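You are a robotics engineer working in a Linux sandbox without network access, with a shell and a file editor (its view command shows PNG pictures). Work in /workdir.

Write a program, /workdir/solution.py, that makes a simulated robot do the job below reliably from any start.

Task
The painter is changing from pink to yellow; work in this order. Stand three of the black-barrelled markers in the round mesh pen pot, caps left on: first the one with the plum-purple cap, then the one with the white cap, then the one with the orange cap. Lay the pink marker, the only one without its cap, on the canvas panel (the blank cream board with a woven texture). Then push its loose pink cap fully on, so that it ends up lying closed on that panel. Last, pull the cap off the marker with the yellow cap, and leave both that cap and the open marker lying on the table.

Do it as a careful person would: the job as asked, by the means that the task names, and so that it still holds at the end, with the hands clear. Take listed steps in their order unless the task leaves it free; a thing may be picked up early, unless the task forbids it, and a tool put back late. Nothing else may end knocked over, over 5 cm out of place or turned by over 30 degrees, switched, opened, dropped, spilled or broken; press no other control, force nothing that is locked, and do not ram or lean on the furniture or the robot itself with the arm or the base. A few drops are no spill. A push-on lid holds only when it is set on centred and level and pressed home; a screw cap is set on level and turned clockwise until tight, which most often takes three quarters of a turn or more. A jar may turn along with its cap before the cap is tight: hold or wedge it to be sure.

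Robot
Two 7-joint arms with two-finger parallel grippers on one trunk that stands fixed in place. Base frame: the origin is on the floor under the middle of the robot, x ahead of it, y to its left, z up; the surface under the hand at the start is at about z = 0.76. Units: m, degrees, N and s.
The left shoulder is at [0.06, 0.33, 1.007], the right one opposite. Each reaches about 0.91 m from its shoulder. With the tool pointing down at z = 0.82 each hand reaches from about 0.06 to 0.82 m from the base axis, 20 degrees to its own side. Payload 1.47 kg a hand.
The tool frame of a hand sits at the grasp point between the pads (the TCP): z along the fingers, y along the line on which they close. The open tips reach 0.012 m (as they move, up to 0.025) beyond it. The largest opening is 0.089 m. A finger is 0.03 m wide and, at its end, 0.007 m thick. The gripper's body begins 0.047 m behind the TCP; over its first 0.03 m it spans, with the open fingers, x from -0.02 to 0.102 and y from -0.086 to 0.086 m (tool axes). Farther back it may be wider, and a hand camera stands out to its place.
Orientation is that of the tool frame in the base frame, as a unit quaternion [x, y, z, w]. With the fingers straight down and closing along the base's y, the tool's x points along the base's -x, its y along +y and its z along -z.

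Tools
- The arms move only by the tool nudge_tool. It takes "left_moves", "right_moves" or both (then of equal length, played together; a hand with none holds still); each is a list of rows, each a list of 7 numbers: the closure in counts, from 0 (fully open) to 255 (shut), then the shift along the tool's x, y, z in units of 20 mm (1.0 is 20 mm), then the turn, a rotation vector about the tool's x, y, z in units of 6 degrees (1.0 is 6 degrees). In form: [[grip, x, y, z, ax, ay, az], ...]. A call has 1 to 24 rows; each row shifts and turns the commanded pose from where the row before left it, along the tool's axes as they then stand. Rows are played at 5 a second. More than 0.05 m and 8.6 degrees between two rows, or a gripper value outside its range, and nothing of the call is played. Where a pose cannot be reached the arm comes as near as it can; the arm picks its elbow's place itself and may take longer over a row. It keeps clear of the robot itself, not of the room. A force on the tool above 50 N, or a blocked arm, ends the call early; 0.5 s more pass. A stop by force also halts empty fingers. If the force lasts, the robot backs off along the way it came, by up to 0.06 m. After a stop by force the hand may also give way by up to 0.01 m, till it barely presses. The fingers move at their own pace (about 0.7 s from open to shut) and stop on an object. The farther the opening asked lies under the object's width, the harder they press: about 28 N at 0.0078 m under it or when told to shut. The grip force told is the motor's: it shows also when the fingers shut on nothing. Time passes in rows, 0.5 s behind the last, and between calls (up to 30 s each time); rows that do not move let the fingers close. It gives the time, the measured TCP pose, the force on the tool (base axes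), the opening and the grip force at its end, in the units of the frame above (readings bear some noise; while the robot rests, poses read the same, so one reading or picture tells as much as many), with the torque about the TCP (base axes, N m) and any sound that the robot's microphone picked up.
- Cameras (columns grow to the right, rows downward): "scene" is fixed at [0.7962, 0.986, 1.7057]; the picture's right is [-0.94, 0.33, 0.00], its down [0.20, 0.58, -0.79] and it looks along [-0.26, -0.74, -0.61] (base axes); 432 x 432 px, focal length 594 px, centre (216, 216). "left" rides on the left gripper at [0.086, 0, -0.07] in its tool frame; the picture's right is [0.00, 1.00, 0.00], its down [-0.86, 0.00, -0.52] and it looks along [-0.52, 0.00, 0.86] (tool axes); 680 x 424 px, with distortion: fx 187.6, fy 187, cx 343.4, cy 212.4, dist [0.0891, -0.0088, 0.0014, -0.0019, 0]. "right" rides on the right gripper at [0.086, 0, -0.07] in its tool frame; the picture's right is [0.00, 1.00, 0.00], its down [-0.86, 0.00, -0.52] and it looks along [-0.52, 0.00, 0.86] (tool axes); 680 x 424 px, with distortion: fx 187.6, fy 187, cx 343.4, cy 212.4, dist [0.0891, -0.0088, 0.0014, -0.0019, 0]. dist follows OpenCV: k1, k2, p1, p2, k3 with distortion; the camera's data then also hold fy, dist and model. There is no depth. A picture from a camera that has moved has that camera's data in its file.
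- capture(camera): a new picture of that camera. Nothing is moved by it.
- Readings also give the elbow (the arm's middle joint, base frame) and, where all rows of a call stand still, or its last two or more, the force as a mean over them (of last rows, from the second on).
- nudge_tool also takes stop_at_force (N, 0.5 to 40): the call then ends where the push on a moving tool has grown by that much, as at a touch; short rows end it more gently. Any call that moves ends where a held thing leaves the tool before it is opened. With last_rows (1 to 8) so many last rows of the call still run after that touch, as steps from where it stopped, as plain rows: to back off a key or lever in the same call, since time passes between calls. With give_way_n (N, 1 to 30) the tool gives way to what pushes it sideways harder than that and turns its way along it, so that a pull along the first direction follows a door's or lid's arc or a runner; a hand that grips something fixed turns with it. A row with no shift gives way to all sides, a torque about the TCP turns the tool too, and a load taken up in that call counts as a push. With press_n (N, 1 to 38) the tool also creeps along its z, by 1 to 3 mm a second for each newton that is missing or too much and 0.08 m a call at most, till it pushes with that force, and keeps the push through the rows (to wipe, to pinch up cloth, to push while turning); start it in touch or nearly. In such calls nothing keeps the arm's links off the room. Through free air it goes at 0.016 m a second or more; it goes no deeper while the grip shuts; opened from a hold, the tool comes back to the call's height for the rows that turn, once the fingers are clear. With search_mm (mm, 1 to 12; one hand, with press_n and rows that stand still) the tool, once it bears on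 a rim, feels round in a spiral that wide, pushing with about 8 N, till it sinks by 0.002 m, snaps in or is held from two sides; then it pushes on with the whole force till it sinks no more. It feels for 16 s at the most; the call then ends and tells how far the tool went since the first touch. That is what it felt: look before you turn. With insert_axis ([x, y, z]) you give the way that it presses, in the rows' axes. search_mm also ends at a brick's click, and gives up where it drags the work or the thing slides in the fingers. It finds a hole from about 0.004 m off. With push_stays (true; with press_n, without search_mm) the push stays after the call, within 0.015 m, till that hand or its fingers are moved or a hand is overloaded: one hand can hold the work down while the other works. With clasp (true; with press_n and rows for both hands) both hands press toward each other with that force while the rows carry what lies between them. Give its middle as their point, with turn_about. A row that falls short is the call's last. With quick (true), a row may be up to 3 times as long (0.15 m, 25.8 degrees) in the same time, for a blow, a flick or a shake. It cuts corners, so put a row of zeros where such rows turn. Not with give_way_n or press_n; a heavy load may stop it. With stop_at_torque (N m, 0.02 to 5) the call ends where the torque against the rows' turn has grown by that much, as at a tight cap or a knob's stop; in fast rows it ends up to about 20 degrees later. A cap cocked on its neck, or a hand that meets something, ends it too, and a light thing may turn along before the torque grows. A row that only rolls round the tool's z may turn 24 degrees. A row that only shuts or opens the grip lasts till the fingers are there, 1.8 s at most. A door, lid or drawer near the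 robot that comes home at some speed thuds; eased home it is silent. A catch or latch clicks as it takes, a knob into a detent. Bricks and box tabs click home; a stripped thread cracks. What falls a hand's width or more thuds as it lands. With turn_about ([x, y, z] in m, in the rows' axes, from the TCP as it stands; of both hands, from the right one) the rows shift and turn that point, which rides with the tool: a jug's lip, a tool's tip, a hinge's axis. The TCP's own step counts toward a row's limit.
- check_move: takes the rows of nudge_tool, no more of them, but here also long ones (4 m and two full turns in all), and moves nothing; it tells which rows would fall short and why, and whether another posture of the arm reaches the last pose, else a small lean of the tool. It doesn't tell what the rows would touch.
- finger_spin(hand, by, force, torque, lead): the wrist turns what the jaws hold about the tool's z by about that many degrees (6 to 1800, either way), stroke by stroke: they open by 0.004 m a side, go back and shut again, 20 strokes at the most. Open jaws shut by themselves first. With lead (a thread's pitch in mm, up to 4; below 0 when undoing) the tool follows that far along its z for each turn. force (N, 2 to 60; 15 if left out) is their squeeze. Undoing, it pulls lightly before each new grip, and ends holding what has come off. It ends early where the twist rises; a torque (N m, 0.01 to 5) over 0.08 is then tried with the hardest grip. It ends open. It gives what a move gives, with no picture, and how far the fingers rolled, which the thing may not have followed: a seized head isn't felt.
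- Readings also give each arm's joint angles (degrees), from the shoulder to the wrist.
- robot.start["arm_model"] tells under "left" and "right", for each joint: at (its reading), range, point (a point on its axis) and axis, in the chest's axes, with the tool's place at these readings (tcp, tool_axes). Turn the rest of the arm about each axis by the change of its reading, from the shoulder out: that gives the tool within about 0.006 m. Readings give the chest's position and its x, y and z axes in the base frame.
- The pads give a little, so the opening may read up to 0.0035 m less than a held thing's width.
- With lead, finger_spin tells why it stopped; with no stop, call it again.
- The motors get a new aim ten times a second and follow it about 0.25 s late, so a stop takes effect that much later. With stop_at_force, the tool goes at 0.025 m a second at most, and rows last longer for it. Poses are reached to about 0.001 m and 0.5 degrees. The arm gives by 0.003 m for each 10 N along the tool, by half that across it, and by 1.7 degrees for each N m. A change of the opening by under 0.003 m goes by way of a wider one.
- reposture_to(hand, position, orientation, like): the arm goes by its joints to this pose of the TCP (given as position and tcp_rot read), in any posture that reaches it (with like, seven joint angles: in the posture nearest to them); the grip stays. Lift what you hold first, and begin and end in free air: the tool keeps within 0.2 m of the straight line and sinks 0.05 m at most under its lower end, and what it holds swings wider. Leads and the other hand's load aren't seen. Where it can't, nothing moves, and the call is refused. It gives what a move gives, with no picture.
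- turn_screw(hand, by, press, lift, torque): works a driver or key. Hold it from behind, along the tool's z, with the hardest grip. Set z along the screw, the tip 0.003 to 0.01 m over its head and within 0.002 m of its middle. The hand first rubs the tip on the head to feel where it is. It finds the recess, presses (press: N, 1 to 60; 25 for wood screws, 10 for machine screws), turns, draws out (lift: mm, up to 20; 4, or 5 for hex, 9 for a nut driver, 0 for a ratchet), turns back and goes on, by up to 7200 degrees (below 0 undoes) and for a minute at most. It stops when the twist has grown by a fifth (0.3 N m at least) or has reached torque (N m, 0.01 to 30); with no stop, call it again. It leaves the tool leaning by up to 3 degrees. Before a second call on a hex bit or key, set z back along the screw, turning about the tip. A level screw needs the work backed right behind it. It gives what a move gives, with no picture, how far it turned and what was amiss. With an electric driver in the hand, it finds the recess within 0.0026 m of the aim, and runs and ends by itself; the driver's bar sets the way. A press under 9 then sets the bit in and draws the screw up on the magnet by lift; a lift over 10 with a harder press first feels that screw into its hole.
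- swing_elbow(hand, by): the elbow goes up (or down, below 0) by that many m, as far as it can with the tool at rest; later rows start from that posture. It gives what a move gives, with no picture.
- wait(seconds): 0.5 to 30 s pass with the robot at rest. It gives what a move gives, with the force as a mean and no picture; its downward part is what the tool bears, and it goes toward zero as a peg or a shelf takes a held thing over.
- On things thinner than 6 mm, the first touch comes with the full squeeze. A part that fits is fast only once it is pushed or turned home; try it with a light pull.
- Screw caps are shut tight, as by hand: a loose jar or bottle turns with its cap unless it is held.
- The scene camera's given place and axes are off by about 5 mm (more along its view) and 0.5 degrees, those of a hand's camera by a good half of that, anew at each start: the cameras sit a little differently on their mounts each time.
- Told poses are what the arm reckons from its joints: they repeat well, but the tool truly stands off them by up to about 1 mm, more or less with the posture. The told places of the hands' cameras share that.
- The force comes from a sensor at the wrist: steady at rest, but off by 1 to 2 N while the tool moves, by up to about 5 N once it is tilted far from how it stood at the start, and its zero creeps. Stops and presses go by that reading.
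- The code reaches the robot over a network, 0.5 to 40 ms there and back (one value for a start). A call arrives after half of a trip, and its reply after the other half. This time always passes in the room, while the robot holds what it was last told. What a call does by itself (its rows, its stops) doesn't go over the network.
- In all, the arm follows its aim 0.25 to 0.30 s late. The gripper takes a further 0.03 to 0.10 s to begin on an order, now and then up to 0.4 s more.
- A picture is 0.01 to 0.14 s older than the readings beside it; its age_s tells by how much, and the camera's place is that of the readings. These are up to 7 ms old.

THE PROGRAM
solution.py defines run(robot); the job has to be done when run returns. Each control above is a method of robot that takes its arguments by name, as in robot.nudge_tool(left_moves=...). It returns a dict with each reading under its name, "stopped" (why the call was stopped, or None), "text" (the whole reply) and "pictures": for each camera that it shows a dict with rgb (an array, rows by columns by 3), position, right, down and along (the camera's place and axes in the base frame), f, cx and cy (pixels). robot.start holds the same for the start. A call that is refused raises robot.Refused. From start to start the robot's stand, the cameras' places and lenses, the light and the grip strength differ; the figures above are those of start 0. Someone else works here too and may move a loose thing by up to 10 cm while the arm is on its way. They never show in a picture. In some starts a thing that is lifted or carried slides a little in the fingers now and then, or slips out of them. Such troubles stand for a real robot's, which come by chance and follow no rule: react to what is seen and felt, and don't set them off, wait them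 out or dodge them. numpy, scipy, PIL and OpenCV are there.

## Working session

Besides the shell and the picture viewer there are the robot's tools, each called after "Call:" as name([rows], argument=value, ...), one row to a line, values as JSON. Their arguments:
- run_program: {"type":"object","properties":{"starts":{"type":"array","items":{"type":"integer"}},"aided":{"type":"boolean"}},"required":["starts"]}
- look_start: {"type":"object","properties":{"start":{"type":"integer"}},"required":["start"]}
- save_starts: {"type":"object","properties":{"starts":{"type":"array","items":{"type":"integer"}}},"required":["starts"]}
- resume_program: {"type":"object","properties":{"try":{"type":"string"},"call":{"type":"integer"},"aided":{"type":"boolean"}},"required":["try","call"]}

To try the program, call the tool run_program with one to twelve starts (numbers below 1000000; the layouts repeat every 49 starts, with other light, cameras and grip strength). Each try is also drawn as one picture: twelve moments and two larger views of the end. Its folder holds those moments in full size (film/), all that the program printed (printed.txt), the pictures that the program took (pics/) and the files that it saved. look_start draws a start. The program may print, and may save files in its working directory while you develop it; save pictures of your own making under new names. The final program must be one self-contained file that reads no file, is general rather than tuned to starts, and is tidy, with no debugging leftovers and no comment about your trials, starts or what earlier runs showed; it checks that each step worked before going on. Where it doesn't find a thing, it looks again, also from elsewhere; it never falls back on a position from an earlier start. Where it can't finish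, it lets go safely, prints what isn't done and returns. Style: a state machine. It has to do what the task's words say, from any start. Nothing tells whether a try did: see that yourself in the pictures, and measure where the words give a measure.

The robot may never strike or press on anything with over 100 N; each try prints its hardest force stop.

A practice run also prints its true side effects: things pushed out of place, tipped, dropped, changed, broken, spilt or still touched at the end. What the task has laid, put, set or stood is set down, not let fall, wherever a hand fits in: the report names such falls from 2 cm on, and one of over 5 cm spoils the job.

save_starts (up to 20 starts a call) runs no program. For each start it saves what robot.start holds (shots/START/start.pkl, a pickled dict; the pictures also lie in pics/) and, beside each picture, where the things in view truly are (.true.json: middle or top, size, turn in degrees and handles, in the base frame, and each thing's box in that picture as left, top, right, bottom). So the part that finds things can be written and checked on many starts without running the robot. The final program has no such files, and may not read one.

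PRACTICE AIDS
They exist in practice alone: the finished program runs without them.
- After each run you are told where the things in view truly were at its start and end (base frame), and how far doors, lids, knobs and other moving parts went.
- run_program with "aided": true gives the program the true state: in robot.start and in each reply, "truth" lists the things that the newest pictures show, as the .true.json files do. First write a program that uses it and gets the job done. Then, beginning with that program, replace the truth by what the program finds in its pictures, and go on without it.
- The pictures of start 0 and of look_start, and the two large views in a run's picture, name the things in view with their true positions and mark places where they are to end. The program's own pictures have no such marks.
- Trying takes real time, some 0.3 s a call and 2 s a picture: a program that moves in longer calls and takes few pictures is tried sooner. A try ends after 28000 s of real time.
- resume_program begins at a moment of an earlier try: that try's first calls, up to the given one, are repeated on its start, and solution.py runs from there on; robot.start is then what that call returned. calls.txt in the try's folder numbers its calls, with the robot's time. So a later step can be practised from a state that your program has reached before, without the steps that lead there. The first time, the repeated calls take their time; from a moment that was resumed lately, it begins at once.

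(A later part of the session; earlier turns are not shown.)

Call:
run_program(starts=[0,1,2,3], aided=true)

```text
start 0: the program ran to its end; ended at 387 s after 175 calls; force stops 0; side effects: none; picture: runs/011_start0/film.png
truly, at the start (base frame, m): plum paint marker middle [0.644, 0.162, 0.767], turned -125.0 degrees; pen pot middle [0.48, -0.05, 0.809], turned -90.0 degrees; white paint marker middle [0.658, 0.149, 0.768], turned -155.0 degrees; orange paint marker middle [0.748, -0.094, 0.767], turned -123.0 degrees; pink paint marker middle [0.706, 0.011, 0.766], turned -110.0 degrees; small canvas panel middle [0.43, 0.2, 0.762], turned -90.0 degrees; yellow paint marker middle [0.743, -0.044, 0.767], turned -123.0 degrees; painting table top [0.72, 0.1, 0.76], turned -90.0 degrees; daisy sketch card middle [0.59, -0.285, 0.762], its own corners [[0.541, -0.244, 0.76], [0.534, -0.317, 0.76], [0.639, -0.326, 0.76], [0.645, -0.253, 0.76]], 100% lying open; paper test strip middle [0.662, -0.081, 0.761], its own corners [[0.649, -0.002, 0.76], [0.654, -0.16, 0.76], [0.676, -0.16, 0.76], [0.67, -0.002, 0.76]], 100% lying open
truly, at the end (base frame, m): plum paint marker middle [0.479, -0.065, 0.824], turned 27.0 degrees; pen pot middle [0.48, -0.05, 0.809], turned -90.0 degrees; white paint marker middle [0.658, 0.149, 0.768], turned -142.0 degrees; orange paint marker middle [0.748, -0.094, 0.767], turned -123.0 degrees; pink paint marker middle [0.706, 0.011, 0.766], turned -115.0 degrees; small canvas panel middle [0.43, 0.2, 0.762], turned -90.0 degrees; yellow paint marker middle [0.743, -0.044, 0.767], turned -123.0 degrees; painting table top [0.72, 0.1, 0.76], turned -90.0 degrees; title card middle [0.575, -0.475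, 0.762], its own corners [[0.535, -0.413, 0.76], [0.539, -0.54, 0.76], [0.615, -0.537, 0.76], [0.611, -0.41, 0.76]], 100% lying open; blank watercolour card middle [0.6, 0.435, 0.761], its own corners [[0.545, 0.468, 0.76], [0.55, 0.394, 0.76], [0.655, 0.402, 0.76], [0.65, 0.475, 0.76]], 100% lying open; eraser middle [0.6, -0.37, 0.766], turned -164.0 degrees; daisy sketch card middle [0.59, -0.285, 0.762], its own corners [[0.541, -0.244, 0.76], [0.534, -0.317, 0.76], [0.639, -0.326, 0.76], [0.645, -0.253, 0.76]], 100% lying open; ink pad middle [0.61, -0.625, 0.768], turned -90.0 degrees; plum marker cap middle [0.481, -0.083, 0.868], turned 27.0 degrees; drawing pencil middle [0.69, -0.43, 0.764], turned -78.0 degrees; dark blue marker cap middle [0.692, 0.278, 0.767], turned -37.0 degrees
69 Setback (survey the table): the capped yellow marker is not in sight
165 Setback (survey the table): the capped yellow marker is not in sight
363 Setback (stand the plum marker in the pot): the left arm fell short
368 Setback (stand the plum marker in the pot): the left arm fell short
372 Setback (stand the plum marker in the pot): the left arm fell short
376 Setback (stand the plum marker in the pot): the left arm fell short
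380 Setback (stand the plum marker in the pot): the left arm fell short
384 Setback (stand the plum marker in the pot): the left arm fell short
387 Not done: stand the plum marker in the pot; stand the white marker in the pot; stand the orange marker in the pot; lay the pink marker on the panel; p

start 1: the program ran to its end; ended at 544 s after 251 calls; force stops 0; side effects: none; picture: runs/011_start1/film.png
truly, at the start (base frame, m): plum paint marker middle [0.644, 0.113, 0.767], turned -125.0 degrees; pen pot middle [0.48, -0.1, 0.809], turned -90.0 degrees; white paint marker middle [0.658, 0.099, 0.768], turned -155.0 degrees; orange paint marker middle [0.748, -0.144, 0.767], turned -123.0 degrees; pink paint marker middle [0.706, -0.039, 0.766], turned -110.0 degrees; small canvas panel middle [0.43, 0.15, 0.762], turned -90.0 degrees; yellow paint marker middle [0.743, -0.094, 0.767], turned -123.0 degrees; painting table top [0.72, 0.05, 0.76], turned -90.0 degrees
truly, at the end (base frame, m): plum paint marker middle [0.472, -0.114, 0.824], turned 13.0 degrees; pen pot middle [0.48, -0.1, 0.809], turned -90.0 degrees; white paint marker middle [0.486, -0.115, 0.823], turned 71.0 degrees; orange paint marker middle [0.461, -0.103, 0.824], turned 75.0 degrees; pink paint marker middle [0.43, 0.152, 0.771], turned -23.0 degrees; small canvas panel middle [0.43, 0.15, 0.762], turned -90.0 degrees; yellow paint marker middle [0.4, -0.38, 0.766], turned 179.0 degrees; painting table top [0.72, 0.05, 0.76], turned -90.0 degrees; yellow marker cap middle [0.4, -0.279, 0.767], turned 179.0 degrees; title card middle [0.575, -0.525, 0.762], its own corners [[0.535, -0.463, 0.76], [0.539, -0.59, 0.76], [0.615, -0.587, 0.76], [0.611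, -0.46, 0.76]], 100% lying open; eraser middle [0.6, -0.42, 0.766], turned -164.0 degrees; pink marker cap middle [0.429, 0.2, 0.772], turned -92.0 degrees; blank watercolour card middle [0.6, 0.385, 0.761], its own corners [[0.545, 0.418, 0.76], [0.55, 0.345, 0.76], [0.655, 0.352, 0.76], [0.65, 0.426, 0.76]], 100% lying open; daisy sketch card middle [0.59, -0.335, 0.762], its own corners [[0.541, -0.294, 0.76], [0.534, -0.367, 0.76], [0.639, -0.376, 0.76], [0.645, -0.303, 0.76]], 100% lying open; plum marker cap middle [0.464, -0.129, 0.869], turned 13.0 degrees; white marker cap middle [0.478, -0.132, 0.868], turned 71.0 degrees
544 The job is done.

start 2: the program ran to its end; ended at 470 s after 230 calls; force stops 0; side effects: none; picture: runs/011_start2/film.png
truly, at the start (base frame, m): plum paint marker middle [0.594, 0.163, 0.767], turned -125.0 degrees; pen pot middle [0.43, -0.05, 0.809], turned -90.0 degrees; white paint marker middle [0.608, 0.149, 0.768], turned -155.0 degrees; orange paint marker middle [0.698, -0.094, 0.767], turned -123.0 degrees; pink paint marker middle [0.656, 0.011, 0.766], turned -110.0 degrees; small canvas panel middle [0.38, 0.2, 0.762], turned -90.0 degrees; yellow paint marker middle [0.693, -0.044, 0.767], turned -123.0 degrees; painting table top [0.67, 0.1, 0.76], turned -90.0 degrees; paper test strip middle [0.612, -0.081, 0.761], its own corners [[0.599, -0.002, 0.76], [0.604, -0.16, 0.76], [0.626, -0.159, 0.76], [0.62, -0.002, 0.76]], 100% lying open; daisy sketch card middle [0.54, -0.285, 0.762], its own corners [[0.491, -0.244, 0.76], [0.484, -0.317, 0.76], [0.589, -0.326, 0.76], [0.595, -0.253, 0.76]], 100% lying open; pink marker cap middle [0.628, 0.061, 0.768], turned 147.0 degrees
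truly, at the end (base frame, m): plum paint marker middle [0.426, -0.065, 0.824], turned 40.0 degrees; pen pot middle [0.43, -0.05, 0.809], turned -90.0 degrees; white paint marker middle [0.381, -0.321, 0.767], turned -120.0 degrees; orange paint marker middle [0.698, -0.094, 0.767], turned -123.0 degrees; pink paint marker middle [0.66, 0.003, 0.766], turned -23.0 degrees; small canvas panel middle [0.38, 0.2, 0.762], turned -90.0 degrees; yellow paint marker middle [0.693, -0.044, 0.767], turned -123.0 degrees; painting table top [0.67, 0.1, 0.76], turned -90.0 degrees; white marker cap middle [0.405, -0.279, 0.768], turned -120.0 degrees; title card middle [0.525, -0.475, 0.762], its own corners [[0.485, -0.413, 0.76], [0.489, -0.54, 0.76], [0.565, -0.537, 0.76], [0.561, -0.41, 0.76]], 100% lying open; blank watercolour card middle [0.55, 0.435, 0.761], its own corners [[0.495, 0.468, 0.76], [0.5, 0.395, 0.76], [0.605, 0.402, 0.76], [0.6, 0.476, 0.76]], 100% lying open; eraser middle [0.55, -0.37, 0.766], turned -164.0 degrees; daisy sketch card middle [0.54, -0.285, 0.762], its own corners [[0.491, -0.244, 0.76], [0.484, -0.317, 0.76], [0.589, -0.326, 0.76], [0.595, -0.253, 0.76]], 100% lying open; ink pad middle [0.56, -0.625, 0.768], turned -90.0 degrees; drawing pencil middle [0.64, -0.43, 0.764], turned -78.0 degrees; plum marker cap middle [0.419, -0.08, 0.869], turned 40.0 degrees
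207 Setback (stand the white marker in the pot): the pot is no longer where it was
272 Setback (stand the white marker in the pot): the pot is not in sight
319 Setback (stand the white marker in the pot): the panel is not in sight
362 Setback (stand the white marker in the pot): the pot is not in sight
421 Setback (stand the white marker in the pot): the capped white marker is not in sight
465 Setback (stand the white marker in the pot): the pot is not in sight
470 Not done: stand the white marker in the pot; stand the orange marker in the pot; lay the pink marker on the panel; push the pink cap on; leave the pin

start 3: the program ran to its end; ended at 1165 s after 553 calls; force stops 0; side effects: none; picture: runs/011_start3/film.png
truly, at the start (base frame, m): plum paint marker middle [0.594, 0.112, 0.767], turned -125.0 degrees; pen pot middle [0.43, -0.1, 0.809], turned -90.0 degrees; white paint marker middle [0.608, 0.099, 0.768], turned -155.0 degrees; orange paint marker middle [0.698, -0.144, 0.767], turned -123.0 degrees; pink paint marker middle [0.656, -0.039, 0.766], turned -110.0 degrees; small canvas panel middle [0.38, 0.15, 0.762], turned -90.0 degrees; yellow paint marker middle [0.693, -0.094, 0.767], turned -123.0 degrees; painting table top [0.67, 0.05, 0.76], turned -90.0 degrees; paper test strip middle [0.612, -0.131, 0.761], its own corners [[0.599, -0.052, 0.76], [0.604, -0.21, 0.76], [0.626, -0.21, 0.76], [0.62, -0.052, 0.76]], 100% lying open; daisy sketch card middle [0.54, -0.335, 0.762], its own corners [[0.491, -0.294, 0.76], [0.484, -0.367, 0.76], [0.589, -0.376, 0.76], [0.595, -0.303, 0.76]], 100% lying open; pink marker cap middle [0.628, 0.011, 0.768], turned 147.0 degrees; gold marker cap middle [0.702, -0.246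, 0.768], turned -124.0 degrees; eraser middle [0.55, -0.42, 0.766], turned -164.0 degrees; red paint marker middle [0.725, -0.075, 0.767], turned -126.0 degrees; orange marker cap middle [0.724, -0.103, 0.767], turned -123.0 degrees; gold metallic marker middle [0.728, -0.206, 0.767], turned -124.0 degrees
truly, at the end (base frame, m): plum paint marker middle [0.417, -0.109, 0.824], turned -20.0 degrees; pen pot middle [0.43, -0.1, 0.809], turned -90.0 degrees; white paint marker middle [0.429, -0.116, 0.823], turned 53.0 degrees; orange paint marker middle [0.412, -0.094, 0.824], turned 43.0 degrees; pink paint marker middle [0.381, 0.146, 0.771], turned -121.0 degrees; small canvas panel middle [0.38, 0.15, 0.762], turned -90.0 degrees; yellow paint marker middle [0.562, -0.2, 0.766], turned -90.0 degrees; painting table top [0.67, 0.05, 0.76], turned -90.0 degrees; title card middle [0.525, -0.525, 0.762], its own corners [[0.485, -0.463, 0.76], [0.489, -0.59, 0.76], [0.565, -0.587, 0.76], [0.561, -0.46, 0.76]], 100% lying open; eraser middle [0.55, -0.42, 0.766], turned -164.0 degrees; blank watercolour card middle [0.55, 0.385, 0.761], its own corners [[0.495, 0.418, 0.76], [0.5, 0.344, 0.76], [0.605, 0.352, 0.76], [0.6, 0.425, 0.76]], 100% lying open; daisy sketch card middle [0.54, -0.335, 0.762], its own corners [[0.491, -0.294, 0.76], [0.484, -0.367, 0.76], [0.589, -0.376, 0.76], [0.595, -0.303, 0.76]], 100% lying open; pink marker cap middle [0.38, 0.194, 0.772], turned -86.0 degrees; white marker cap middle [0.412, -0.126, 0.867], turned 53.0 degrees; plum marker cap middle [0.401, -0.116, 0.869], turned -20.0 degrees; orange marker cap middle [0.397, -0.102, 0.869], turned 43.0 degrees
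154 Setback (stand the plum marker in the pot): the left arm fell short
246 Setback (stand the plum marker in the pot): the left arm fell short
316 Setback (stand the plum marker in the pot): the capped plum marker is not in sight
358 Setback (stand the plum marker in the pot): the pot is not in sight
420 Setback (stand the plum marker in the pot): the capped plum marker is not in sight
566 Setback (stand the orange marker in the pot): the capped orange marker is not in sight
925 Setback (leave the yellow marker and its cap on the table): the open yellow marker is no longer where it was
969 Setback (leave the yellow marker and its cap on the table): the pot is not in sight
1029 Setback (leave the yellow marker and its cap on the table): the open yellow marker is no longer where it was
1089 Setback (leave the yellow marker and its cap on the table): the open yellow marker is no longer where it was
1165 The job is done.
```

```bash
cd /workdir && cut -c1-210 runs/011_start1/log.txt | grep -v " pic " | head -220
```

```text
   0.0 > prepare
  55.7    calibrate -> ([0.001, 0.0015, -0.0014, -0.0011, -0.0002, -0.0017], 0.7629)
  55.7    calibrate -> ([-0.0006, -0.0017, 0.0058, 0.0004, 0.0069, -0.0017], 0.7595)
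  55.7    find_pot -> ([0.4805, -0.1025, 0.7612], 0.6090)
  55.7    find_panel -> ([0.43, 0.148, 0.7652], 90.0000, 0.9216)
  66.7    feel right 2 True [[461.3, -320.4, 785.2] y-75 l-0] left [-1.3, 0.4, -10.7] [0.4, 0.2, -0.2]
  67.8    touch_table right -> 0.7599
  67.8    calibrate -> ([0.0012, 0.0008, -0.0031, -0.0013, -0.0008, -0.0013], 0.7599)
  67.8    calibrate -> ([-0.0007, -0.0015, 0.006, 0.0007, 0.0072, -0.0015], 0.7599)
  67.8    find -> <capped plum marker [643.3, 110.5, 766.4] h66.7 e0.0 s1.00 err(-2.5 -0.4 -0.6) tilt89>
  67.8    find -> <capped white marker [657.7, 97.9, 766.4] h68.9 e0.0 s0.91 err(-1.1 -0.1 -1.6) tilt89>
  67.8    find -> <capped orange marker [747.4, -144.9, 766.4] h58.5 e0.0 s0.97 err(-1.1 0.0 -0.6) tilt89>
  67.8    find -> <capped yellow marker [743.7, -96.4, 766.4] h56.5 e0.0 s0.62 err(-1.6 -1.9 -0.6) tilt89>
  67.8    find -> <open pink marker [705.7, -43.8, 765.9] h69.6 e0.0 s0.71 err(-4.6 -1.4 -0.1) tilt90>
  67.8    find -> <pink cap [677.9, 8.3, 766.9] h-5.4 e0.0 s0.96 err(0.2 -2.7 -1.1) tilt90>
  67.8 > pot_marker capped plum marker
  67.8    potting_yaw -> (250.0000, (left, right))
  92.1    find -> <capped plum marker [643.1, 112.5, 766.4] h66.9 e0.0 s0.98 err(-0.8 0.6 -0.6) tilt89>
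  92.1 > roll_aside <capped plum marker [643.1, 112.5, 766.4] h66.9 e0.0 s0.98 err(-0.8 0.6 -0.6) tilt89> G(left 0 0)
  98.3    feel left 1.5 True [[646.7, 111.0, 797.9] y67 l-0] left [-0.4, 0.2, -3.3] [-0.2, -0.3, 1.1]
 105.3    find -> <capped plum marker [633.4, 116.7, 766.4] h66.2 e0.0 s0.97 err(0.4 0.8 -0.6) tilt89>
 105.3    rooms [0.0255, 0.0107] [0.04, 0.0174]
 105.3 > close_on <capped plum marker [633.4, 116.7, 766.4] h66.2 e0.0 s0.97 err(0.4 0.8 -0.6) tilt89> G(left -52 0) view
 110.7    feel left 2.5 False [[612.2, 68.5, 789.9] y66 l0] left [0.3, 0.6, -0.9] [-0.2, -0.7, 0.2]
 111.9    set_fingers left 0.0000 -> 0.0120
 113.8 > put_down left <capped plum marker [540.0, 280.0, 766.4] h150.0 e0.0 s1.00 err(163.4 -95.0 -0.6) tilt89>
 120.6    fit_held -> <capped plum marker [538.5, 281.3, 811.1] h149.9 e1.0 s0.30 err(0.6 0.0 1.1) tilt89>
 122.5 > set_down_here left
 125.8    feel left 1.5 True [[586.0, 253.4, 789.2] y-210 l0] left [-0.4, -0.0, -5.3] [-0.2, -0.9, 0.4]
 127.0    set_fingers left 0.0170 -> 0.0172
 133.5    find -> <capped plum marker [540.3, 281.1, 766.4] h150.3 e0.0 s0.64 err(0.8 -2.0 -0.6) tilt89>
 133.5    rooms [0.0245, 0.0245] [0.04, 0.04]
 133.5 > close_on <capped plum marker [540.3, 281.1, 766.4] h150.3 e0.0 s0.64 err(0.8 -2.0 -0.6) tilt89> G(left 55 45) view
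 138.8    feel left 2.5 False [[486.3, 311.7, 789.8] y-209 l45] left [-0.1, 0.2, -0.1] [-1.3, -1.7, 0.0]
 140.4    set_fingers left 0.0000 -> 0.0140
 142.3 > lower_into_pot left 250.0000
 151.2    fit_held -> <capped plum marker [469.0, -134.2, 962.3] h-110.1 e78.1 s1.78 err(-0.4 -1.2 0.3) tilt12>
 151.2    find_pot -> ([0.4805, -0.1015, 0.7599], 0.7243)
 159.2    feel left 2.5 False [[482.0, -98.0, 895.7] y-110 l-33] left [-0.3, -0.3, 1.3] [-0.8, -1.1, -0.7]
 161.7    feel left 1.5 True [[482.6, -96.9, 891.9] y-110 l-33] left [0.5, 2.5, -14.5] [-0.9, -1.0, -0.2]
 163.1    set_fingers left 0.0210 -> 0.0212
 169.8    find_pot -> ([0.4805, -0.1005, 0.7599], 0.7826)
 169.8    fit_standing -> <capped plum marker [472.0, -122.2, 824.9] h-121.3 e75.5 s0.69 err(7.8 1.2 0.9) tilt21>
 169.8 > pot_marker capped white marker
 169.8    potting_yaw -> (250.0000, (left, right))
 177.0    find -> <capped white marker [656.7, 97.9, 766.4] h70.3 e0.0 s0.99 err(-2.5 0.5 -1.6) tilt89>
 177.0    rooms [0.0245, 0.0245] [0.04, 0.04]
 177.0 > close_on <capped white marker [656.7, 97.9, 766.4] h70.3 e0.0 s0.99 err(-2.5 0.5 -1.6) tilt89> G(left 55 45) view
 182.9    feel left 2.5 False [[677.6, 156.7, 793.0] y71 l45] left [0.0, -0.2, -0.8] [-0.5, -2.0, -1.1]
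 184.1    set_fingers left 0.0000 -> 0.0140
 186.0 > lower_into_pot left 250.0000
 196.8    fit_held -> <capped white marker [483.4, -134.8, 962.6] h-110.3 e78.9 s2.54 err(0.6 0.6 -0.4) tilt11>
 196.8    find_pot -> ([0.4795, -0.1005, 0.7599], 0.6009)
 204.8    feel left 2.5 False [[496.0, -95.9, 896.2] y-110 l-32] left [-0.0, -0.3, 0.0] [-0.3, -1.1, -0.7]
 207.9    feel left 1.5 True [[496.4, -94.3, 889.5] y-110 l-32] left [1.0, 2.0, -12.8] [-0.4, -1.3, -0.6]
 209.3    set_fingers left 0.0210 -> 0.0212
 216.0    find_pot -> ([0.4805, -0.1005, 0.7599], 0.7227)
 216.0    fit_standing -> <capped white marker [480.0, -116.7, 824.9] h-90.0 e75.4 s0.88 err(1.7 -6.0 1.9) tilt24>
 216.0 > pot_marker capped orange marker
 216.0    potting_yaw -> (250.0000, (left, right))
 224.1    find -> <capped orange marker [747.9, -144.0, 766.4] h58.7 e0.0 s0.83 err(-0.1 0.0 -0.6) tilt89>
 224.1    rooms [0.0102, 0.0255] [0.0052, 0.0291]
 224.1 > close_on <capped orange marker [747.9, -144.0, 766.4] h58.7 e0.0 s0.83 err(-0.1 0.0 -0.6) tilt89> G(right -20 15 flip) view
 229.6    feel right 2.5 False [[737.8, -162.0, 789.3] y-121 l15] left [0.0, -0.5, 0.2] [0.1, 0.3, -0.3]
 230.8    set_fingers right 0.0000 -> 0.0124
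 232.7 > put_down right <capped orange marker [440.0, -380.0, 766.4] h60.0 e0.0 s1.00 err(-358.4 148.7 -0.6) tilt89>
 240.2    fit_held -> <capped orange marker [439.4, -381.4, 812.0] h60.2 e1.1 s1.52 err(-2.3 -0.7 2.0) tilt93>
 242.1 > set_down_here right
 244.8    feel right 1.5 True [[430.9, -396.2, 793.1] y-120 l14] left [0.2, -0.6, -8.7] [0.1, 0.2, -0.7]
 246.4    set_fingers right 0.0170 -> 0.0172
 257.4    find -> <capped orange marker [438.3, -376.4, 766.4] h57.1 e0.0 s0.69 err(-0.1 3.2 -0.6) tilt90>
 257.4    rooms [0.0245, 0.0245] [0.04, 0.04]
 257.4 > close_on <capped orange marker [438.3, -376.4, 766.4] h57.1 e0.0 s0.69 err(-0.1 3.2 -0.6) tilt90> G(right 55 45) view
 263.0    feel right 2.5 False [[472.1, -323.8, 789.4] y57 l45] left [-0.1, -0.3, 0.3] [-0.1, -0.1, -0.1]
 264.2    set_fingers right 0.0000 -> 0.0152
 266.1 > lower_into_pot right 250.0000
 277.0    fit_held -> <capped orange marker [456.4, -125.3, 959.5] h-109.9 e80.1 s2.50 err(2.4 0.2 -1.5) tilt11>
 277.0    find_pot -> ([0.4795, -0.1025, 0.7599], 0.6155)
 285.0    feel right 2.5 False [[467.6, -93.1, 899.4] y-110 l-31] left [0.9, 1.4, -0.3] [-0.1, 0.3, -0.4]
 288.2    feel right 1.5 True [[468.9, -90.1, 891.1] y-110 l-31] left [1.0, 2.3, -11.5] [0.0, 0.1, -0.1]
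 289.4    set_fingers right 0.0210 -> 0.0212
 295.5    find_pot -> ([0.4795, -0.1015, 0.7599], 0.6768)
 295.5    fit_standing -> <capped orange marker [459.2, -105.6, 822.5] h-121.0 e68.4 s0.71 err(3.1 -0.2 -1.5) tilt21>
 295.5 > lay_pink
 303.6    find -> <open pink marker [706.3, -39.6, 765.9] h69.8 e0.0 s0.90 err(-0.5 -0.5 -0.1) tilt90>
 303.6    rooms [0.0255, 0.0255] [0.0173, 0.04]
 303.6 > close_on <open pink marker [706.3, -39.6, 765.9] h69.8 e0.0 s0.90 err(-0.5 -0.5 -0.1) tilt90> G(right 0 -20) view
 309.1    feel right 2.5 False [[706.4, -40.0, 789.7] y70 l-20] left [-0.2, 0.2, 0.4] [0.3, 0.4, -0.2]
 310.2    set_fingers right 0.0000 -> 0.0124
 318.5    find_panel -> ([0.43, 0.15, 0.7639], 90.0000, 0.8183)
 318.5 > put_down right <open pink marker [430.0, 146.0, 769.9] h90.0 e0.0 s1.00 err(-49.0 -40.0 -153.1) tilt119>
 322.5    fit_held -> <open pink marker [429.2, 141.7, 814.5] h89.8 e-1.8 s2.05 err(-5.3 -0.2 0.5) tilt89>
 324.4 > set_down_here right
 326.9    feel right 1.5 True [[430.4, 149.8, 797.6] y-270 l-22] left [0.0, -0.1, -8.8] [0.4, 0.4, 0.6]
 328.1    set_fingers right 0.0170 -> 0.0172
 334.4    find_panel -> ([0.428, 0.148, 0.7639], 90.0000, 0.9431)
 334.4    find -> <open pink marker [429.7, 151.6, 769.9] h90.3 e0.0 s1.00 err(-0.4 0.3 -0.1) tilt90>
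 334.4 > cap_pink
 334.4 > find_mouth pink cap
 343.3    find -> <pink cap [668.0, 10.6, 766.9] h174.7 e0.0 s0.93 err(9.9 1.3 -1.1) tilt90>
 343.3    end_brightness -> 0.7469353
 359.4    find -> <pink cap [679.0, 10.0, 766.9] h-4.4 e0.0 s0.87 err(1.1 -0.9 -1.1) tilt90>
 359.4    rooms [0.0245, 0.0245] [0.04, 0.04]
 359.4 > close_on <pink cap [679.0, 10.0, 766.9] h-4.4 e0.0 s0.87 err(1.1 -0.9 -1.1) tilt90> G(left -3 -15) view
 364.7    feel left 2.5 False [[676.3, 10.4, 792.3] y-5 l-15] left [0.4, -0.2, -0.3] [-0.2, -0.4, 0.1]
 365.8    set_fingers left 0.0000 -> 0.0140
 382.8    find -> <open pink marker [429.4, 152.3, 769.9] h90.6 e0.0 s0.64 err(0.3 0.6 -0.1) tilt90>
 382.8    rooms [0.0255, 0.0255] [0.04, 0.04]
 382.8 > close_on <open pink marker [429.4, 152.3, 769.9] h90.6 e0.0 s0.64 err(0.3 0.6 -0.1) tilt90> G(right -20 -15) view
 387.9    feel right 2.5 False [[429.7, 132.2, 793.5] y-269 l-15] left [-0.1, -0.1, 0.0] [0.2, 0.3, -0.2]
 389.4    set_fingers right 0.0000 -> 0.0120
 407.3       >> 180 heard: snap
 408.8    feel left 10 False [[430.2, 196.3, 797.7] y-89 l-13] left [-1.1, -3.1, -0.1] [0.6, 7.4, 0.1]
 408.8 > leave_pink
 408.8 > let_go
 411.0    set_fingers left 0.0190 -> 0.0192
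 413.9 > set_down_here right
 416.2    feel right 1.5 True [[430.0, 131.8, 794.1] y-269 l-16] left [0.1, 0.3, -5.1] [0.3, 0.2, -0.2]
 417.5    set_fingers right 0.0170 -> 0.0172
 427.2    find_panel -> ([0.43, 0.15, 0.7639], 90.0000, 0.9407)
 427.2    find -> <capped pink marker [429.6, 151.6, 770.4] h90.7 e0.0 s0.99 err(-0.4 0.4 -0.6) tilt89>
 427.2 > fetch_yellow
 440.7    find -> <capped yellow marker [744.0, -96.0, 766.4] h56.3 e0.0 s0.91 err(-1.1 -1.9 -0.6) tilt89>
 440.7 > roll_aside <capped yellow marker [744.0, -96.0, 766.4] h56.3 e0.0 s0.91 err(-1.1 -1.9 -0.6) tilt89> G(right 0 30 flip)
 447.0    feel right 1.5 True [[747.0, -97.8, 802.6] y-124 l30] left [0.1, 0.1, -3.9] [0.2, 0.4, 0.4]
 459.4    find -> <capped yellow marker [740.3, -93.2, 766.4] h56.1 e0.0 s0.84 err(-0.8 -1.0 -0.6) tilt89>
 459.4    rooms [0.0255, 0.0255] [0.04, 0.0004]
 459.4 > close_on <capped yellow marker [740.3, -93.2, 766.4] h56.1 e0.0 s0.84 err(-0.8 -1.0 -0.6) tilt89> G(right -52 -10) view
 465.2    feel right 2.5 False [[708.1, -138.6, 788.6] y56 l-10] left [0.2, -0.4, 0.1] [0.0, 0.3, -0.4]
 466.4    set_fingers right 0.0000 -> 0.0120
 468.4 > put_down right <capped yellow marker [400.0, -380.0, 766.4] h90.0 e0.0 s1.00 err(-288.0 340.0 -0.6) tilt89>
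 475.6    fit_held -> <capped yellow marker [400.4, -378.8, 812.0] h90.0 e-0.2 s1.51 err(0.2 -0.4 -1.0) tilt90>
 477.6 > set_down_here right
 481.3    feel right 1.5 True [[400.1, -436.3, 788.1] y90 l-10] left [-0.4, 0.3, -4.4] [0.0, 0.6, 0.2]
 482.4    set_fingers right 0.0170 -> 0.0172
 485.4 > uncap_yellow
 486.5    find -> <capped yellow marker [400.1, -379.7, 766.4] h89.5 e0.0 s0.79 err(0.3 -1.1 -0.6) tilt89>
 486.5    rooms [0.0255, 0.0255] [0.04, 0.04]
 486.5 > close_on <capped yellow marker [400.1, -379.7, 766.4] h89.5 e0.0 s0.79 err(0.3 -1.1 -0.6) tilt89> G(right -20 -15) view
 492.0    feel right 2.5 False [[399.3, -400.8, 789.2] y90 l-15] left [0.6, -0.0, 0.3] [0.1, 0.2, -0.5]
 493.2    set_fingers right 0.0000 -> 0.0124
 503.0    feel left 3 False [[401.0, -322.3, 792.1] y-91 l-13] left [-1.3, -0.6, -0.3] [0.1, -0.5, -0.3]
 504.2    set_fingers left 0.0000 -> 0.0152
 507.7       >> 228 heard: pop
 507.7 > leave_yellow
 507.7 > let_go
 508.8 > set_down_here left
 511.8    feel left 1.5 True [[401.4, -269.3, 789.4] y-91 l-14] left [-0.4, 0.3, -5.8] [0.3, -0.6, 0.1]
 512.9    set_fingers left 0.0202 -> 0.0204
 515.9 > set_down_here right
 517.9    feel right 1.5 True [[399.6, -401.2, 789.9] y90 l-17] left [-0.3, 0.6, -6.2] [0.0, 0.4, -0.1]
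 519.1    set_fingers right 0.0174 -> 0.0172
 522.0 > look_for open yellow marker
 529.4    find -> <open yellow marker [399.8, -380.4, 765.9] h88.8 e0.0 s1.00 err(-0.4 0.1 -0.1) tilt90>
 529.4 > look_for yellow cap
 532.1    find -> <yellow cap [399.7, -281.5, 766.9] h-92.1 e0.0 s0.81 err(2.5 -0.2 -0.1) tilt90>
 532.1 > inspect
 535.9    find_panel -> ([0.43, 0.15, 0.7639], 90.0000, 0.9482)
 535.9    find -> <capped pink marker [429.0, 151.6, 770.4] h90.9 e0.0 s0.99 err(-0.3 1.0 -0.6) tilt89>
 540.6    find_pot -> ([0.4795, -0.1015, 0.7599], 0.6310)
 540.6    fit_standing -> <capped plum marker [469.3, -119.1, 823.7] h-119.7 e71.5 s0.79 err(5.8 0.1 -0.3) tilt21>
 540.6    fit_standing -> <capped white marker [485.8, -113.9, 819.5] h-108.3 e61.7 s0.77 err(-1.0 -0.5 -3.5) tilt24>
 540.6    fit_standing -> <capped orange marker [463.0, -101.5, 820.0] h-124.3 e62.7 s0.77 err(-2.3 0.8 -4.0) tilt21>
 543.9 PRINT The job is done.
```

View /workdir/runs/011_start1/film.png

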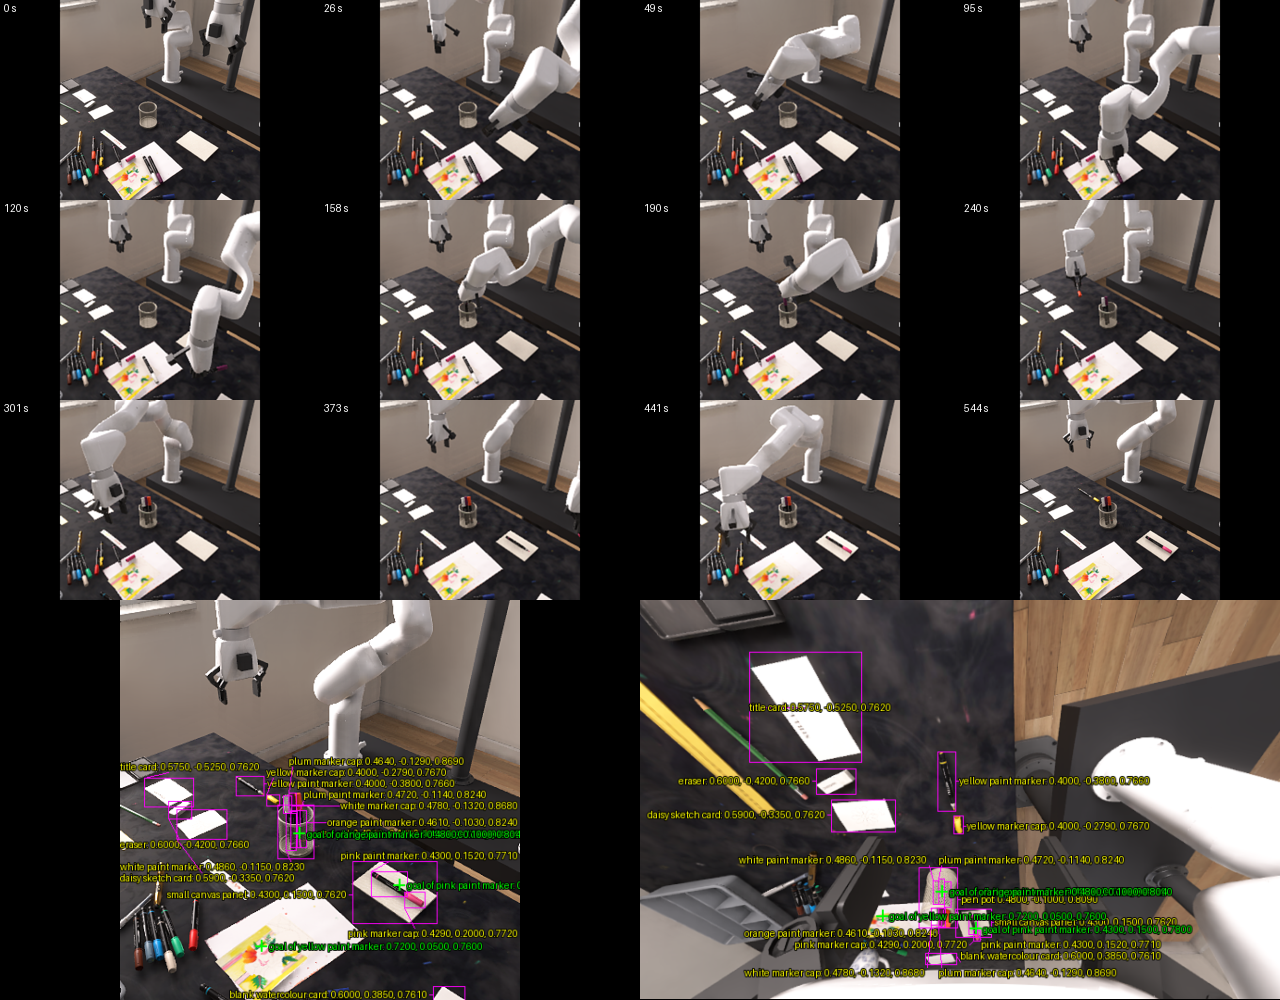

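```bash
cd /workdir && cut -c1-200 runs/011_start0/log.txt | grep -v " pic " | grep -v -E "set_fingers|rooms" | head -90; echo; cut -c1-200 runs/011_start2/log.txt | grep -E "find_pot|find_panel|PRINT|>>|white|fit_"; cat runs/011_start2/calls.txt | tail -2 | cut -c1-200
```

```text
   0.0 > prepare
  56.4    calibrate -> ([0.0003, 0.0029, 0.0072, 0.0007, -0.0013, 0.0063], 0.7617)
  56.4    calibrate -> ([0.0007, -0.0038, -0.0018, -0.003, 0.0048, -0.0026], 0.7609)
  56.4    find_pot -> ([0.4805, -0.0515, 0.7613], 0.5561)
  56.4    find_panel -> ([0.43, 0.2, 0.7653], 90.0000, 0.9491)
  67.5    feel right 2 True [[460.5, -279.2, 785.4] y-75 l0] left [-0.5, -0.8, -10.8] [-0.3, 0.0, 0.3]
  68.7    touch_table right -> 0.7601
  68.7    calibrate -> ([0.0004, 0.0026, 0.0063, 0.001, -0.0016, 0.0065], 0.7601)
  68.7    calibrate -> ([0.0008, -0.004, -0.0025, -0.0031, 0.0045, -0.0029], 0.7601)
  68.7    find -> <capped plum marker [642.6, 162.5, 766.6] h66.8 e0.0 s0.97 err(-0.1 1.5 -0.4) tilt89>
  68.7    find -> <capped white marker [656.7, 149.5, 766.6] h69.0 e0.0 s0.98 err(-0.0 1.4 -1.4) tilt89>
  68.7    find -> <capped orange marker [748.3, -93.8, 766.6] h57.4 e0.0 s0.48 err(0.3 -0.1 -0.4) tilt89>
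  68.7    find -> None
  68.7    find -> <open pink marker [705.5, 10.8, 766.1] h69.7 e0.0 s0.50 err(-0.4 0.4 0.1) tilt90>
  68.7    find -> <pink cap [676.7, 59.8, 767.1] h174.0 e0.0 s0.97 err(1.1 1.3 -0.9) tilt90>
  68.7 PRINT Setback (survey the table): the capped yellow marker is not in sight
  68.7 > recover State.PREPARE
  68.7 > let_go
  95.5 > prepare
 154.1    calibrate -> ([0.0003, 0.003, 0.0065, 0.0011, -0.0011, 0.0036], 0.7610)
 154.1    calibrate -> ([0.0005, -0.005, -0.0035, -0.0051, 0.005, -0.0029], 0.7584)
 154.1    find_pot -> ([0.479, -0.0515, 0.7597], 0.5583)
 154.1    find_panel -> ([0.428, 0.2, 0.7637], 90.0000, 0.9530)
 164.2    feel right 2 True [[460.5, -279.7, 785.9] y-75 l-0] left [-0.5, -0.3, -12.9] [-0.2, -0.3, -0.1]
 165.4    touch_table right -> 0.7606
 165.4    calibrate -> ([0.0004, 0.0028, 0.0063, 0.0007, -0.0015, 0.0037], 0.7606)
 165.4    calibrate -> ([0.0006, -0.0044, -0.0022, -0.0047, 0.0046, -0.0027], 0.7606)
 165.4    find -> <capped plum marker [643.3, 162.7, 767.1] h66.5 e0.0 s0.97 err(0.3 0.9 0.1) tilt89>
 165.4    find -> <capped white marker [646.2, 120.7, 767.1] h-111.3 e0.0 s0.53 err(30.7 -0.7 -0.9) tilt89>
 165.4    find -> <capped orange marker [748.3, -94.2, 767.1] h58.3 e0.0 s0.90 err(-0.0 -0.4 0.1) tilt89>
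 165.4    find -> None
 165.4    find -> <open pink marker [706.6, 11.3, 766.6] h70.3 e0.0 s0.88 err(0.5 -0.5 0.6) tilt90>
 165.4    find -> <pink cap [677.7, 59.8, 767.6] h175.1 e0.0 s0.98>
 165.4 PRINT Setback (survey the table): the capped yellow marker is not in sight
 165.4 > recover State.PREPARE
 165.4 > let_go
 189.8 > prepare
 248.6    calibrate -> ([0.0004, 0.003, 0.0081, 0.0009, -0.0015, 0.005], 0.7632)
 248.6    calibrate -> ([0.0002, -0.0042, -0.001, -0.0058, 0.006, -0.0023], 0.7635)
 248.6    find_pot -> ([0.4835, -0.0515, 0.7634], 0.4830)
 248.6    find_panel -> ([0.432, 0.2, 0.7674], 90.0000, 0.9107)
 260.3    feel right 2 True [[459.8, -280.3, 785.3] y-75 l-0] left [0.2, 0.3, -8.6] [-0.3, 0.3, 0.0]
 261.5    touch_table right -> 0.7600
 261.5    calibrate -> ([0.0006, 0.0022, 0.0062, 0.0004, -0.0021, 0.0056], 0.7600)
 261.5    calibrate -> ([0.0002, -0.0052, -0.0032, -0.0066, 0.0061, -0.0022], 0.7600)
 261.5    find -> <capped plum marker [641.9, 162.6, 766.5] h66.7 e0.0 s0.98 err(-0.3 2.1 -0.5) tilt89>
 261.5    find -> <capped white marker [656.2, 149.7, 766.5] h69.3 e0.0 s1.00 err(0.0 1.9 -1.5) tilt89>
 261.5    find -> <capped orange marker [748.3, -94.5, 766.5] h58.1 e0.0 s0.98 err(-0.3 -0.5 -0.5) tilt89>
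 261.5    find -> <capped yellow marker [742.3, -46.4, 766.5] h53.9 e0.0 s0.83 err(-2.3 -0.8 -0.5) tilt89>
 261.5    find -> <open pink marker [705.5, 10.6, 766.0] h69.8 e0.0 s0.95 err(-0.5 0.3 0.0) tilt90>
 261.5    find -> <pink cap [676.5, 60.1, 767.0] h173.7 e0.0 s0.97 err(1.4 1.1 -1.0) tilt90>
 261.5 > pot_marker capped plum marker
 261.5    potting_yaw -> (270.0000, (left, right))
 283.3    find -> <capped plum marker [642.4, 162.9, 766.5] h66.7 e0.0 s0.98 err(0.2 1.8 -0.5) tilt89>
 283.3 > roll_aside <capped plum marker [642.4, 162.9, 766.5] h66.7 e0.0 s0.98 err(0.2 1.8 -0.5) tilt89> G(left 0 15)
 290.1    feel left 1.5 True [[642.7, 154.0, 800.7] y67 l15] left [-0.2, 0.4, -3.0] [0.2, -0.1, 1.0]
 296.4    find -> <capped plum marker [631.2, 168.5, 766.5] h66.9 e0.0 s0.95 err(0.7 2.2 -0.5) tilt89>
 296.4 > close_on <capped plum marker [631.2, 168.5, 766.5] h66.9 e0.0 s0.95 err(0.7 2.2 -0.5) tilt89> G(left -52 -10) view
 302.4    feel left 2.5 False [[611.0, 120.6, 790.6] y67 l-10] left [-0.1, 0.3, 0.7] [-0.2, 0.1, 0.5]
 305.6 > put_down left <capped plum marker [520.0, 340.0, 766.5] h135.0 e0.0 s1.00 err(202.2 -42.4 -0.5) tilt89>
 311.4    fit_held -> <capped plum marker [533.5, 327.0, 828.6] h134.8 e31.6 s1.23 err(-18.0 0.3 19.6) tilt90>
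 313.5 > set_down_here left
 315.6    feel left 1.5 True [[537.8, 322.6, 795.9] y-225 l22] left [-0.2, -0.2, -12.4] [0.2, -0.1, 0.9]
 317.9    feel left 5 True [[537.8, 322.6, 795.9] y-225 l22] left [-0.2, -0.2, -7.4] [0.0, -0.1, 0.9]
 325.3    find -> <capped plum marker [513.4, 352.7, 766.5] h137.6 e0.0 s0.67 err(0.9 -1.5 -0.5) tilt89>
 327.0    find -> <capped plum marker [511.7, 350.0, 766.5] h134.4 e0.0 s0.98 err(0.3 1.6 -0.5) tilt89>
 327.0 > close_on <capped plum marker [511.7, 350.0, 766.5] h134.4 e0.0 s0.98 err(0.3 1.6 -0.5) tilt89> G(left 55 45) view
 332.3    feel left 2.5 False [[468.3, 394.8, 790.3] y-226 l45] left [-0.2, -0.3, -0.5] [0.8, 0.1, 0.8]
 335.5 > lower_into_pot left 270.0000
 346.1    fit_held -> <capped plum marker [484.5, -84.9, 962.8] h-90.1 e78.0 s1.36 err(0.9 0.5 -0.2) tilt12>
 346.1    find_pot -> ([0.4785, -0.0505, 0.76], 0.7014)
 354.2    feel left 2.5 False [[478.0, -45.5, 899.0] y-90 l-33] left [0.5, -1.4, -0.7] [0.5, -0.4, 0.6]
 357.2    feel left 1.5 True [[478.1, -44.7, 891.9] y-90 l-33] left [0.4, 1.9, -13.1] [0.7, -0.2, 1.2]
 363.3       >> 154 left hand out of reach, approached as far as the arm can: row 7 (row 7: joint 1 at its end (1 is at the shoulder); short by 0.003 m and 2.0 degrees)
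 363.3 PRINT Setback (stand the plum marker in the pot): the left arm fell short
 363.3 > recover State.POT_PLUM
 363.3 > let_go
 367.7       >> 158 left hand out of reach, approached as far as the arm can: row 4 (row 4: joint 1 at its end (1 is at the shoulder); short by 0.005 m and 0.0 degrees)
 367.7 PRINT Setback (stand the plum marker in the pot): the left arm fell short
 367.7 > recover State.POT_PLUM
 367.7 > let_go
 371.7       >> 162 left hand out of reach, approached as far as the arm can: row 2 (row 2: joint 1 at its end (1 is at the shoulder); short by 0.005 m and 0.0 degrees)
 371.7 PRINT Setback (stand the plum marker in the pot): the left arm fell short
 371.7 > recover State.POT_PLUM
 371.7 > let_go
 375.8       >> 166 left hand out of reach, approached as far as the arm can: row 2 (row 2: joint 1 at its end (1 is at the shoulder); short by 0.005 m and 0.0 degrees)
 375.8 PRINT Setback (stand the plum marker in the pot): the left arm fell short
 375.8 > recover State.POT_PLUM
 375.8 > let_go
 379.8       >> 170 left hand out of reach, approached as far as the arm can: row 2 (row 2: joint 1 at its end (1 is at the shoulder); short by 0.005 m and 0.0 degrees)

  56.0    find_pot -> ([0.4325, -0.0515, 0.7612], 0.5676)
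  56.0    find_panel -> ([0.38, 0.2, 0.7652], 90.0000, 0.9530)
  68.0    find -> <capped white marker [607.9, 149.5, 766.4] h69.0 e0.0 s0.99 err(0.4 0.2 -1.6) tilt89>
 120.7    fit_held -> <capped plum marker [475.9, 324.8, 814.6] h134.9 e8.1 s0.82 err(-19.1 0.9 6.6) tilt92>
 152.9    fit_held -> <capped plum marker [420.2, -82.7, 962.1] h-110.3 e77.9 s1.83 err(0.7 -2.7 -0.9) tilt12>
 152.9    find_pot -> ([0.4305, -0.0495, 0.7599], 0.6707)
 171.3    find_pot -> ([0.4315, -0.0485, 0.7599], 0.7696)
 171.3    fit_standing -> <capped plum marker [428.4, -64.0, 821.5] h-114.7 e65.9 s0.71 err(-1.9 1.8 -2.5) tilt21>
 171.3 > pot_marker capped white marker
 179.3    find -> <capped white marker [605.3, 141.9, 766.4] h70.9 e0.0 s1.00 err(-0.9 -0.7 -1.6) tilt89>
 179.3 > close_on <capped white marker [605.3, 141.9, 766.4] h70.9 e0.0 s1.00 err(-0.9 -0.7 -1.6) tilt89> G(left 55 45) view
 199.1    fit_held -> <capped white marker [440.4, -66.7, 964.4] h-109.9 e61.0 s1.51 err(-15.5 -2.1 3.4) tilt11>
 199.1    find_pot -> ([0.4315, -0.0495, 0.7599], 0.5626)
 207.2    fit_held -> <capped white marker [403.1, -88.2, 960.5] h70.1 e84.8 s1.27 err(-0.9 1.7 -1.5) tilt6>
 207.2    find_pot -> ([0.5205, -0.2105, 0.7599], 0.1486)
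 207.2 PRINT Setback (stand the white marker in the pot): the pot is no longer where it was
 216.4 > put_down left <capped white marker [380.0, -320.0, 766.4] h60.0 e0.0 s1.00 err(-213.4 -94.3 -195.6) tilt6>
 226.6    fit_held -> <capped white marker [378.9, -318.1, 810.5] h59.7 e0.9 s2.51 err(0.2 1.4 -0.5) tilt89>
 272.1    find_pot -> ([0.638, 0.0325, 0.7599], 0.2187)
 272.1    find_panel -> ([0.38, 0.2, 0.7639], 90.0000, 0.8999)
 272.1 PRINT Setback (stand the white marker in the pot): the pot is not in sight
 318.9    find_pot -> ([0.431, -0.0515, 0.7599], 0.5088)
 318.9    find_panel -> ([0.38, 0.202, 0.7639], 90.0000, 0.5223)
 318.9 PRINT Setback (stand the white marker in the pot): the panel is not in sight
 362.4    find_pot -> ([0.593, -0.1715, 0.7599], 0.2172)
 362.4    find_panel -> ([0.382, 0.2, 0.7639], 90.0000, 0.8599)
 362.4 PRINT Setback (stand the white marker in the pot): the pot is not in sight
 408.0    find_pot -> ([0.431, -0.0515, 0.7599], 0.4954)
 408.0    find_panel -> ([0.38, 0.202, 0.7639], 90.0000, 0.7938)
 408.0 > pot_marker capped white marker
 421.2    find_pot -> ([0.431, -0.0505, 0.7599], 0.7877)
 421.2    fit_standing -> <capped white marker [437.7, -51.8, 823.1] h45.0 e69.7 s0.27 err(230.4 150.3 56.1) tilt90>
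 421.2 PRINT Setback (stand the white marker in the pot): the capped white marker is not in sight
 465.2    find_pot -> ([0.6605, 0.139, 0.7599], 0.2017)
 465.2    find_panel -> ([0.38, 0.2, 0.7639], 90.0000, 0.9160)
 465.2 PRINT Setback (stand the white marker in the pot): the pot is not in sight
 469.8 PRINT Not done: stand the white marker in the pot; stand the orange marker in the pot; lay the pink marker on the panel; push the pink cap on; leave the pink marker closed on the panel; bring t
229 465.3 s capture
230 469.8 s nudge_tool
```

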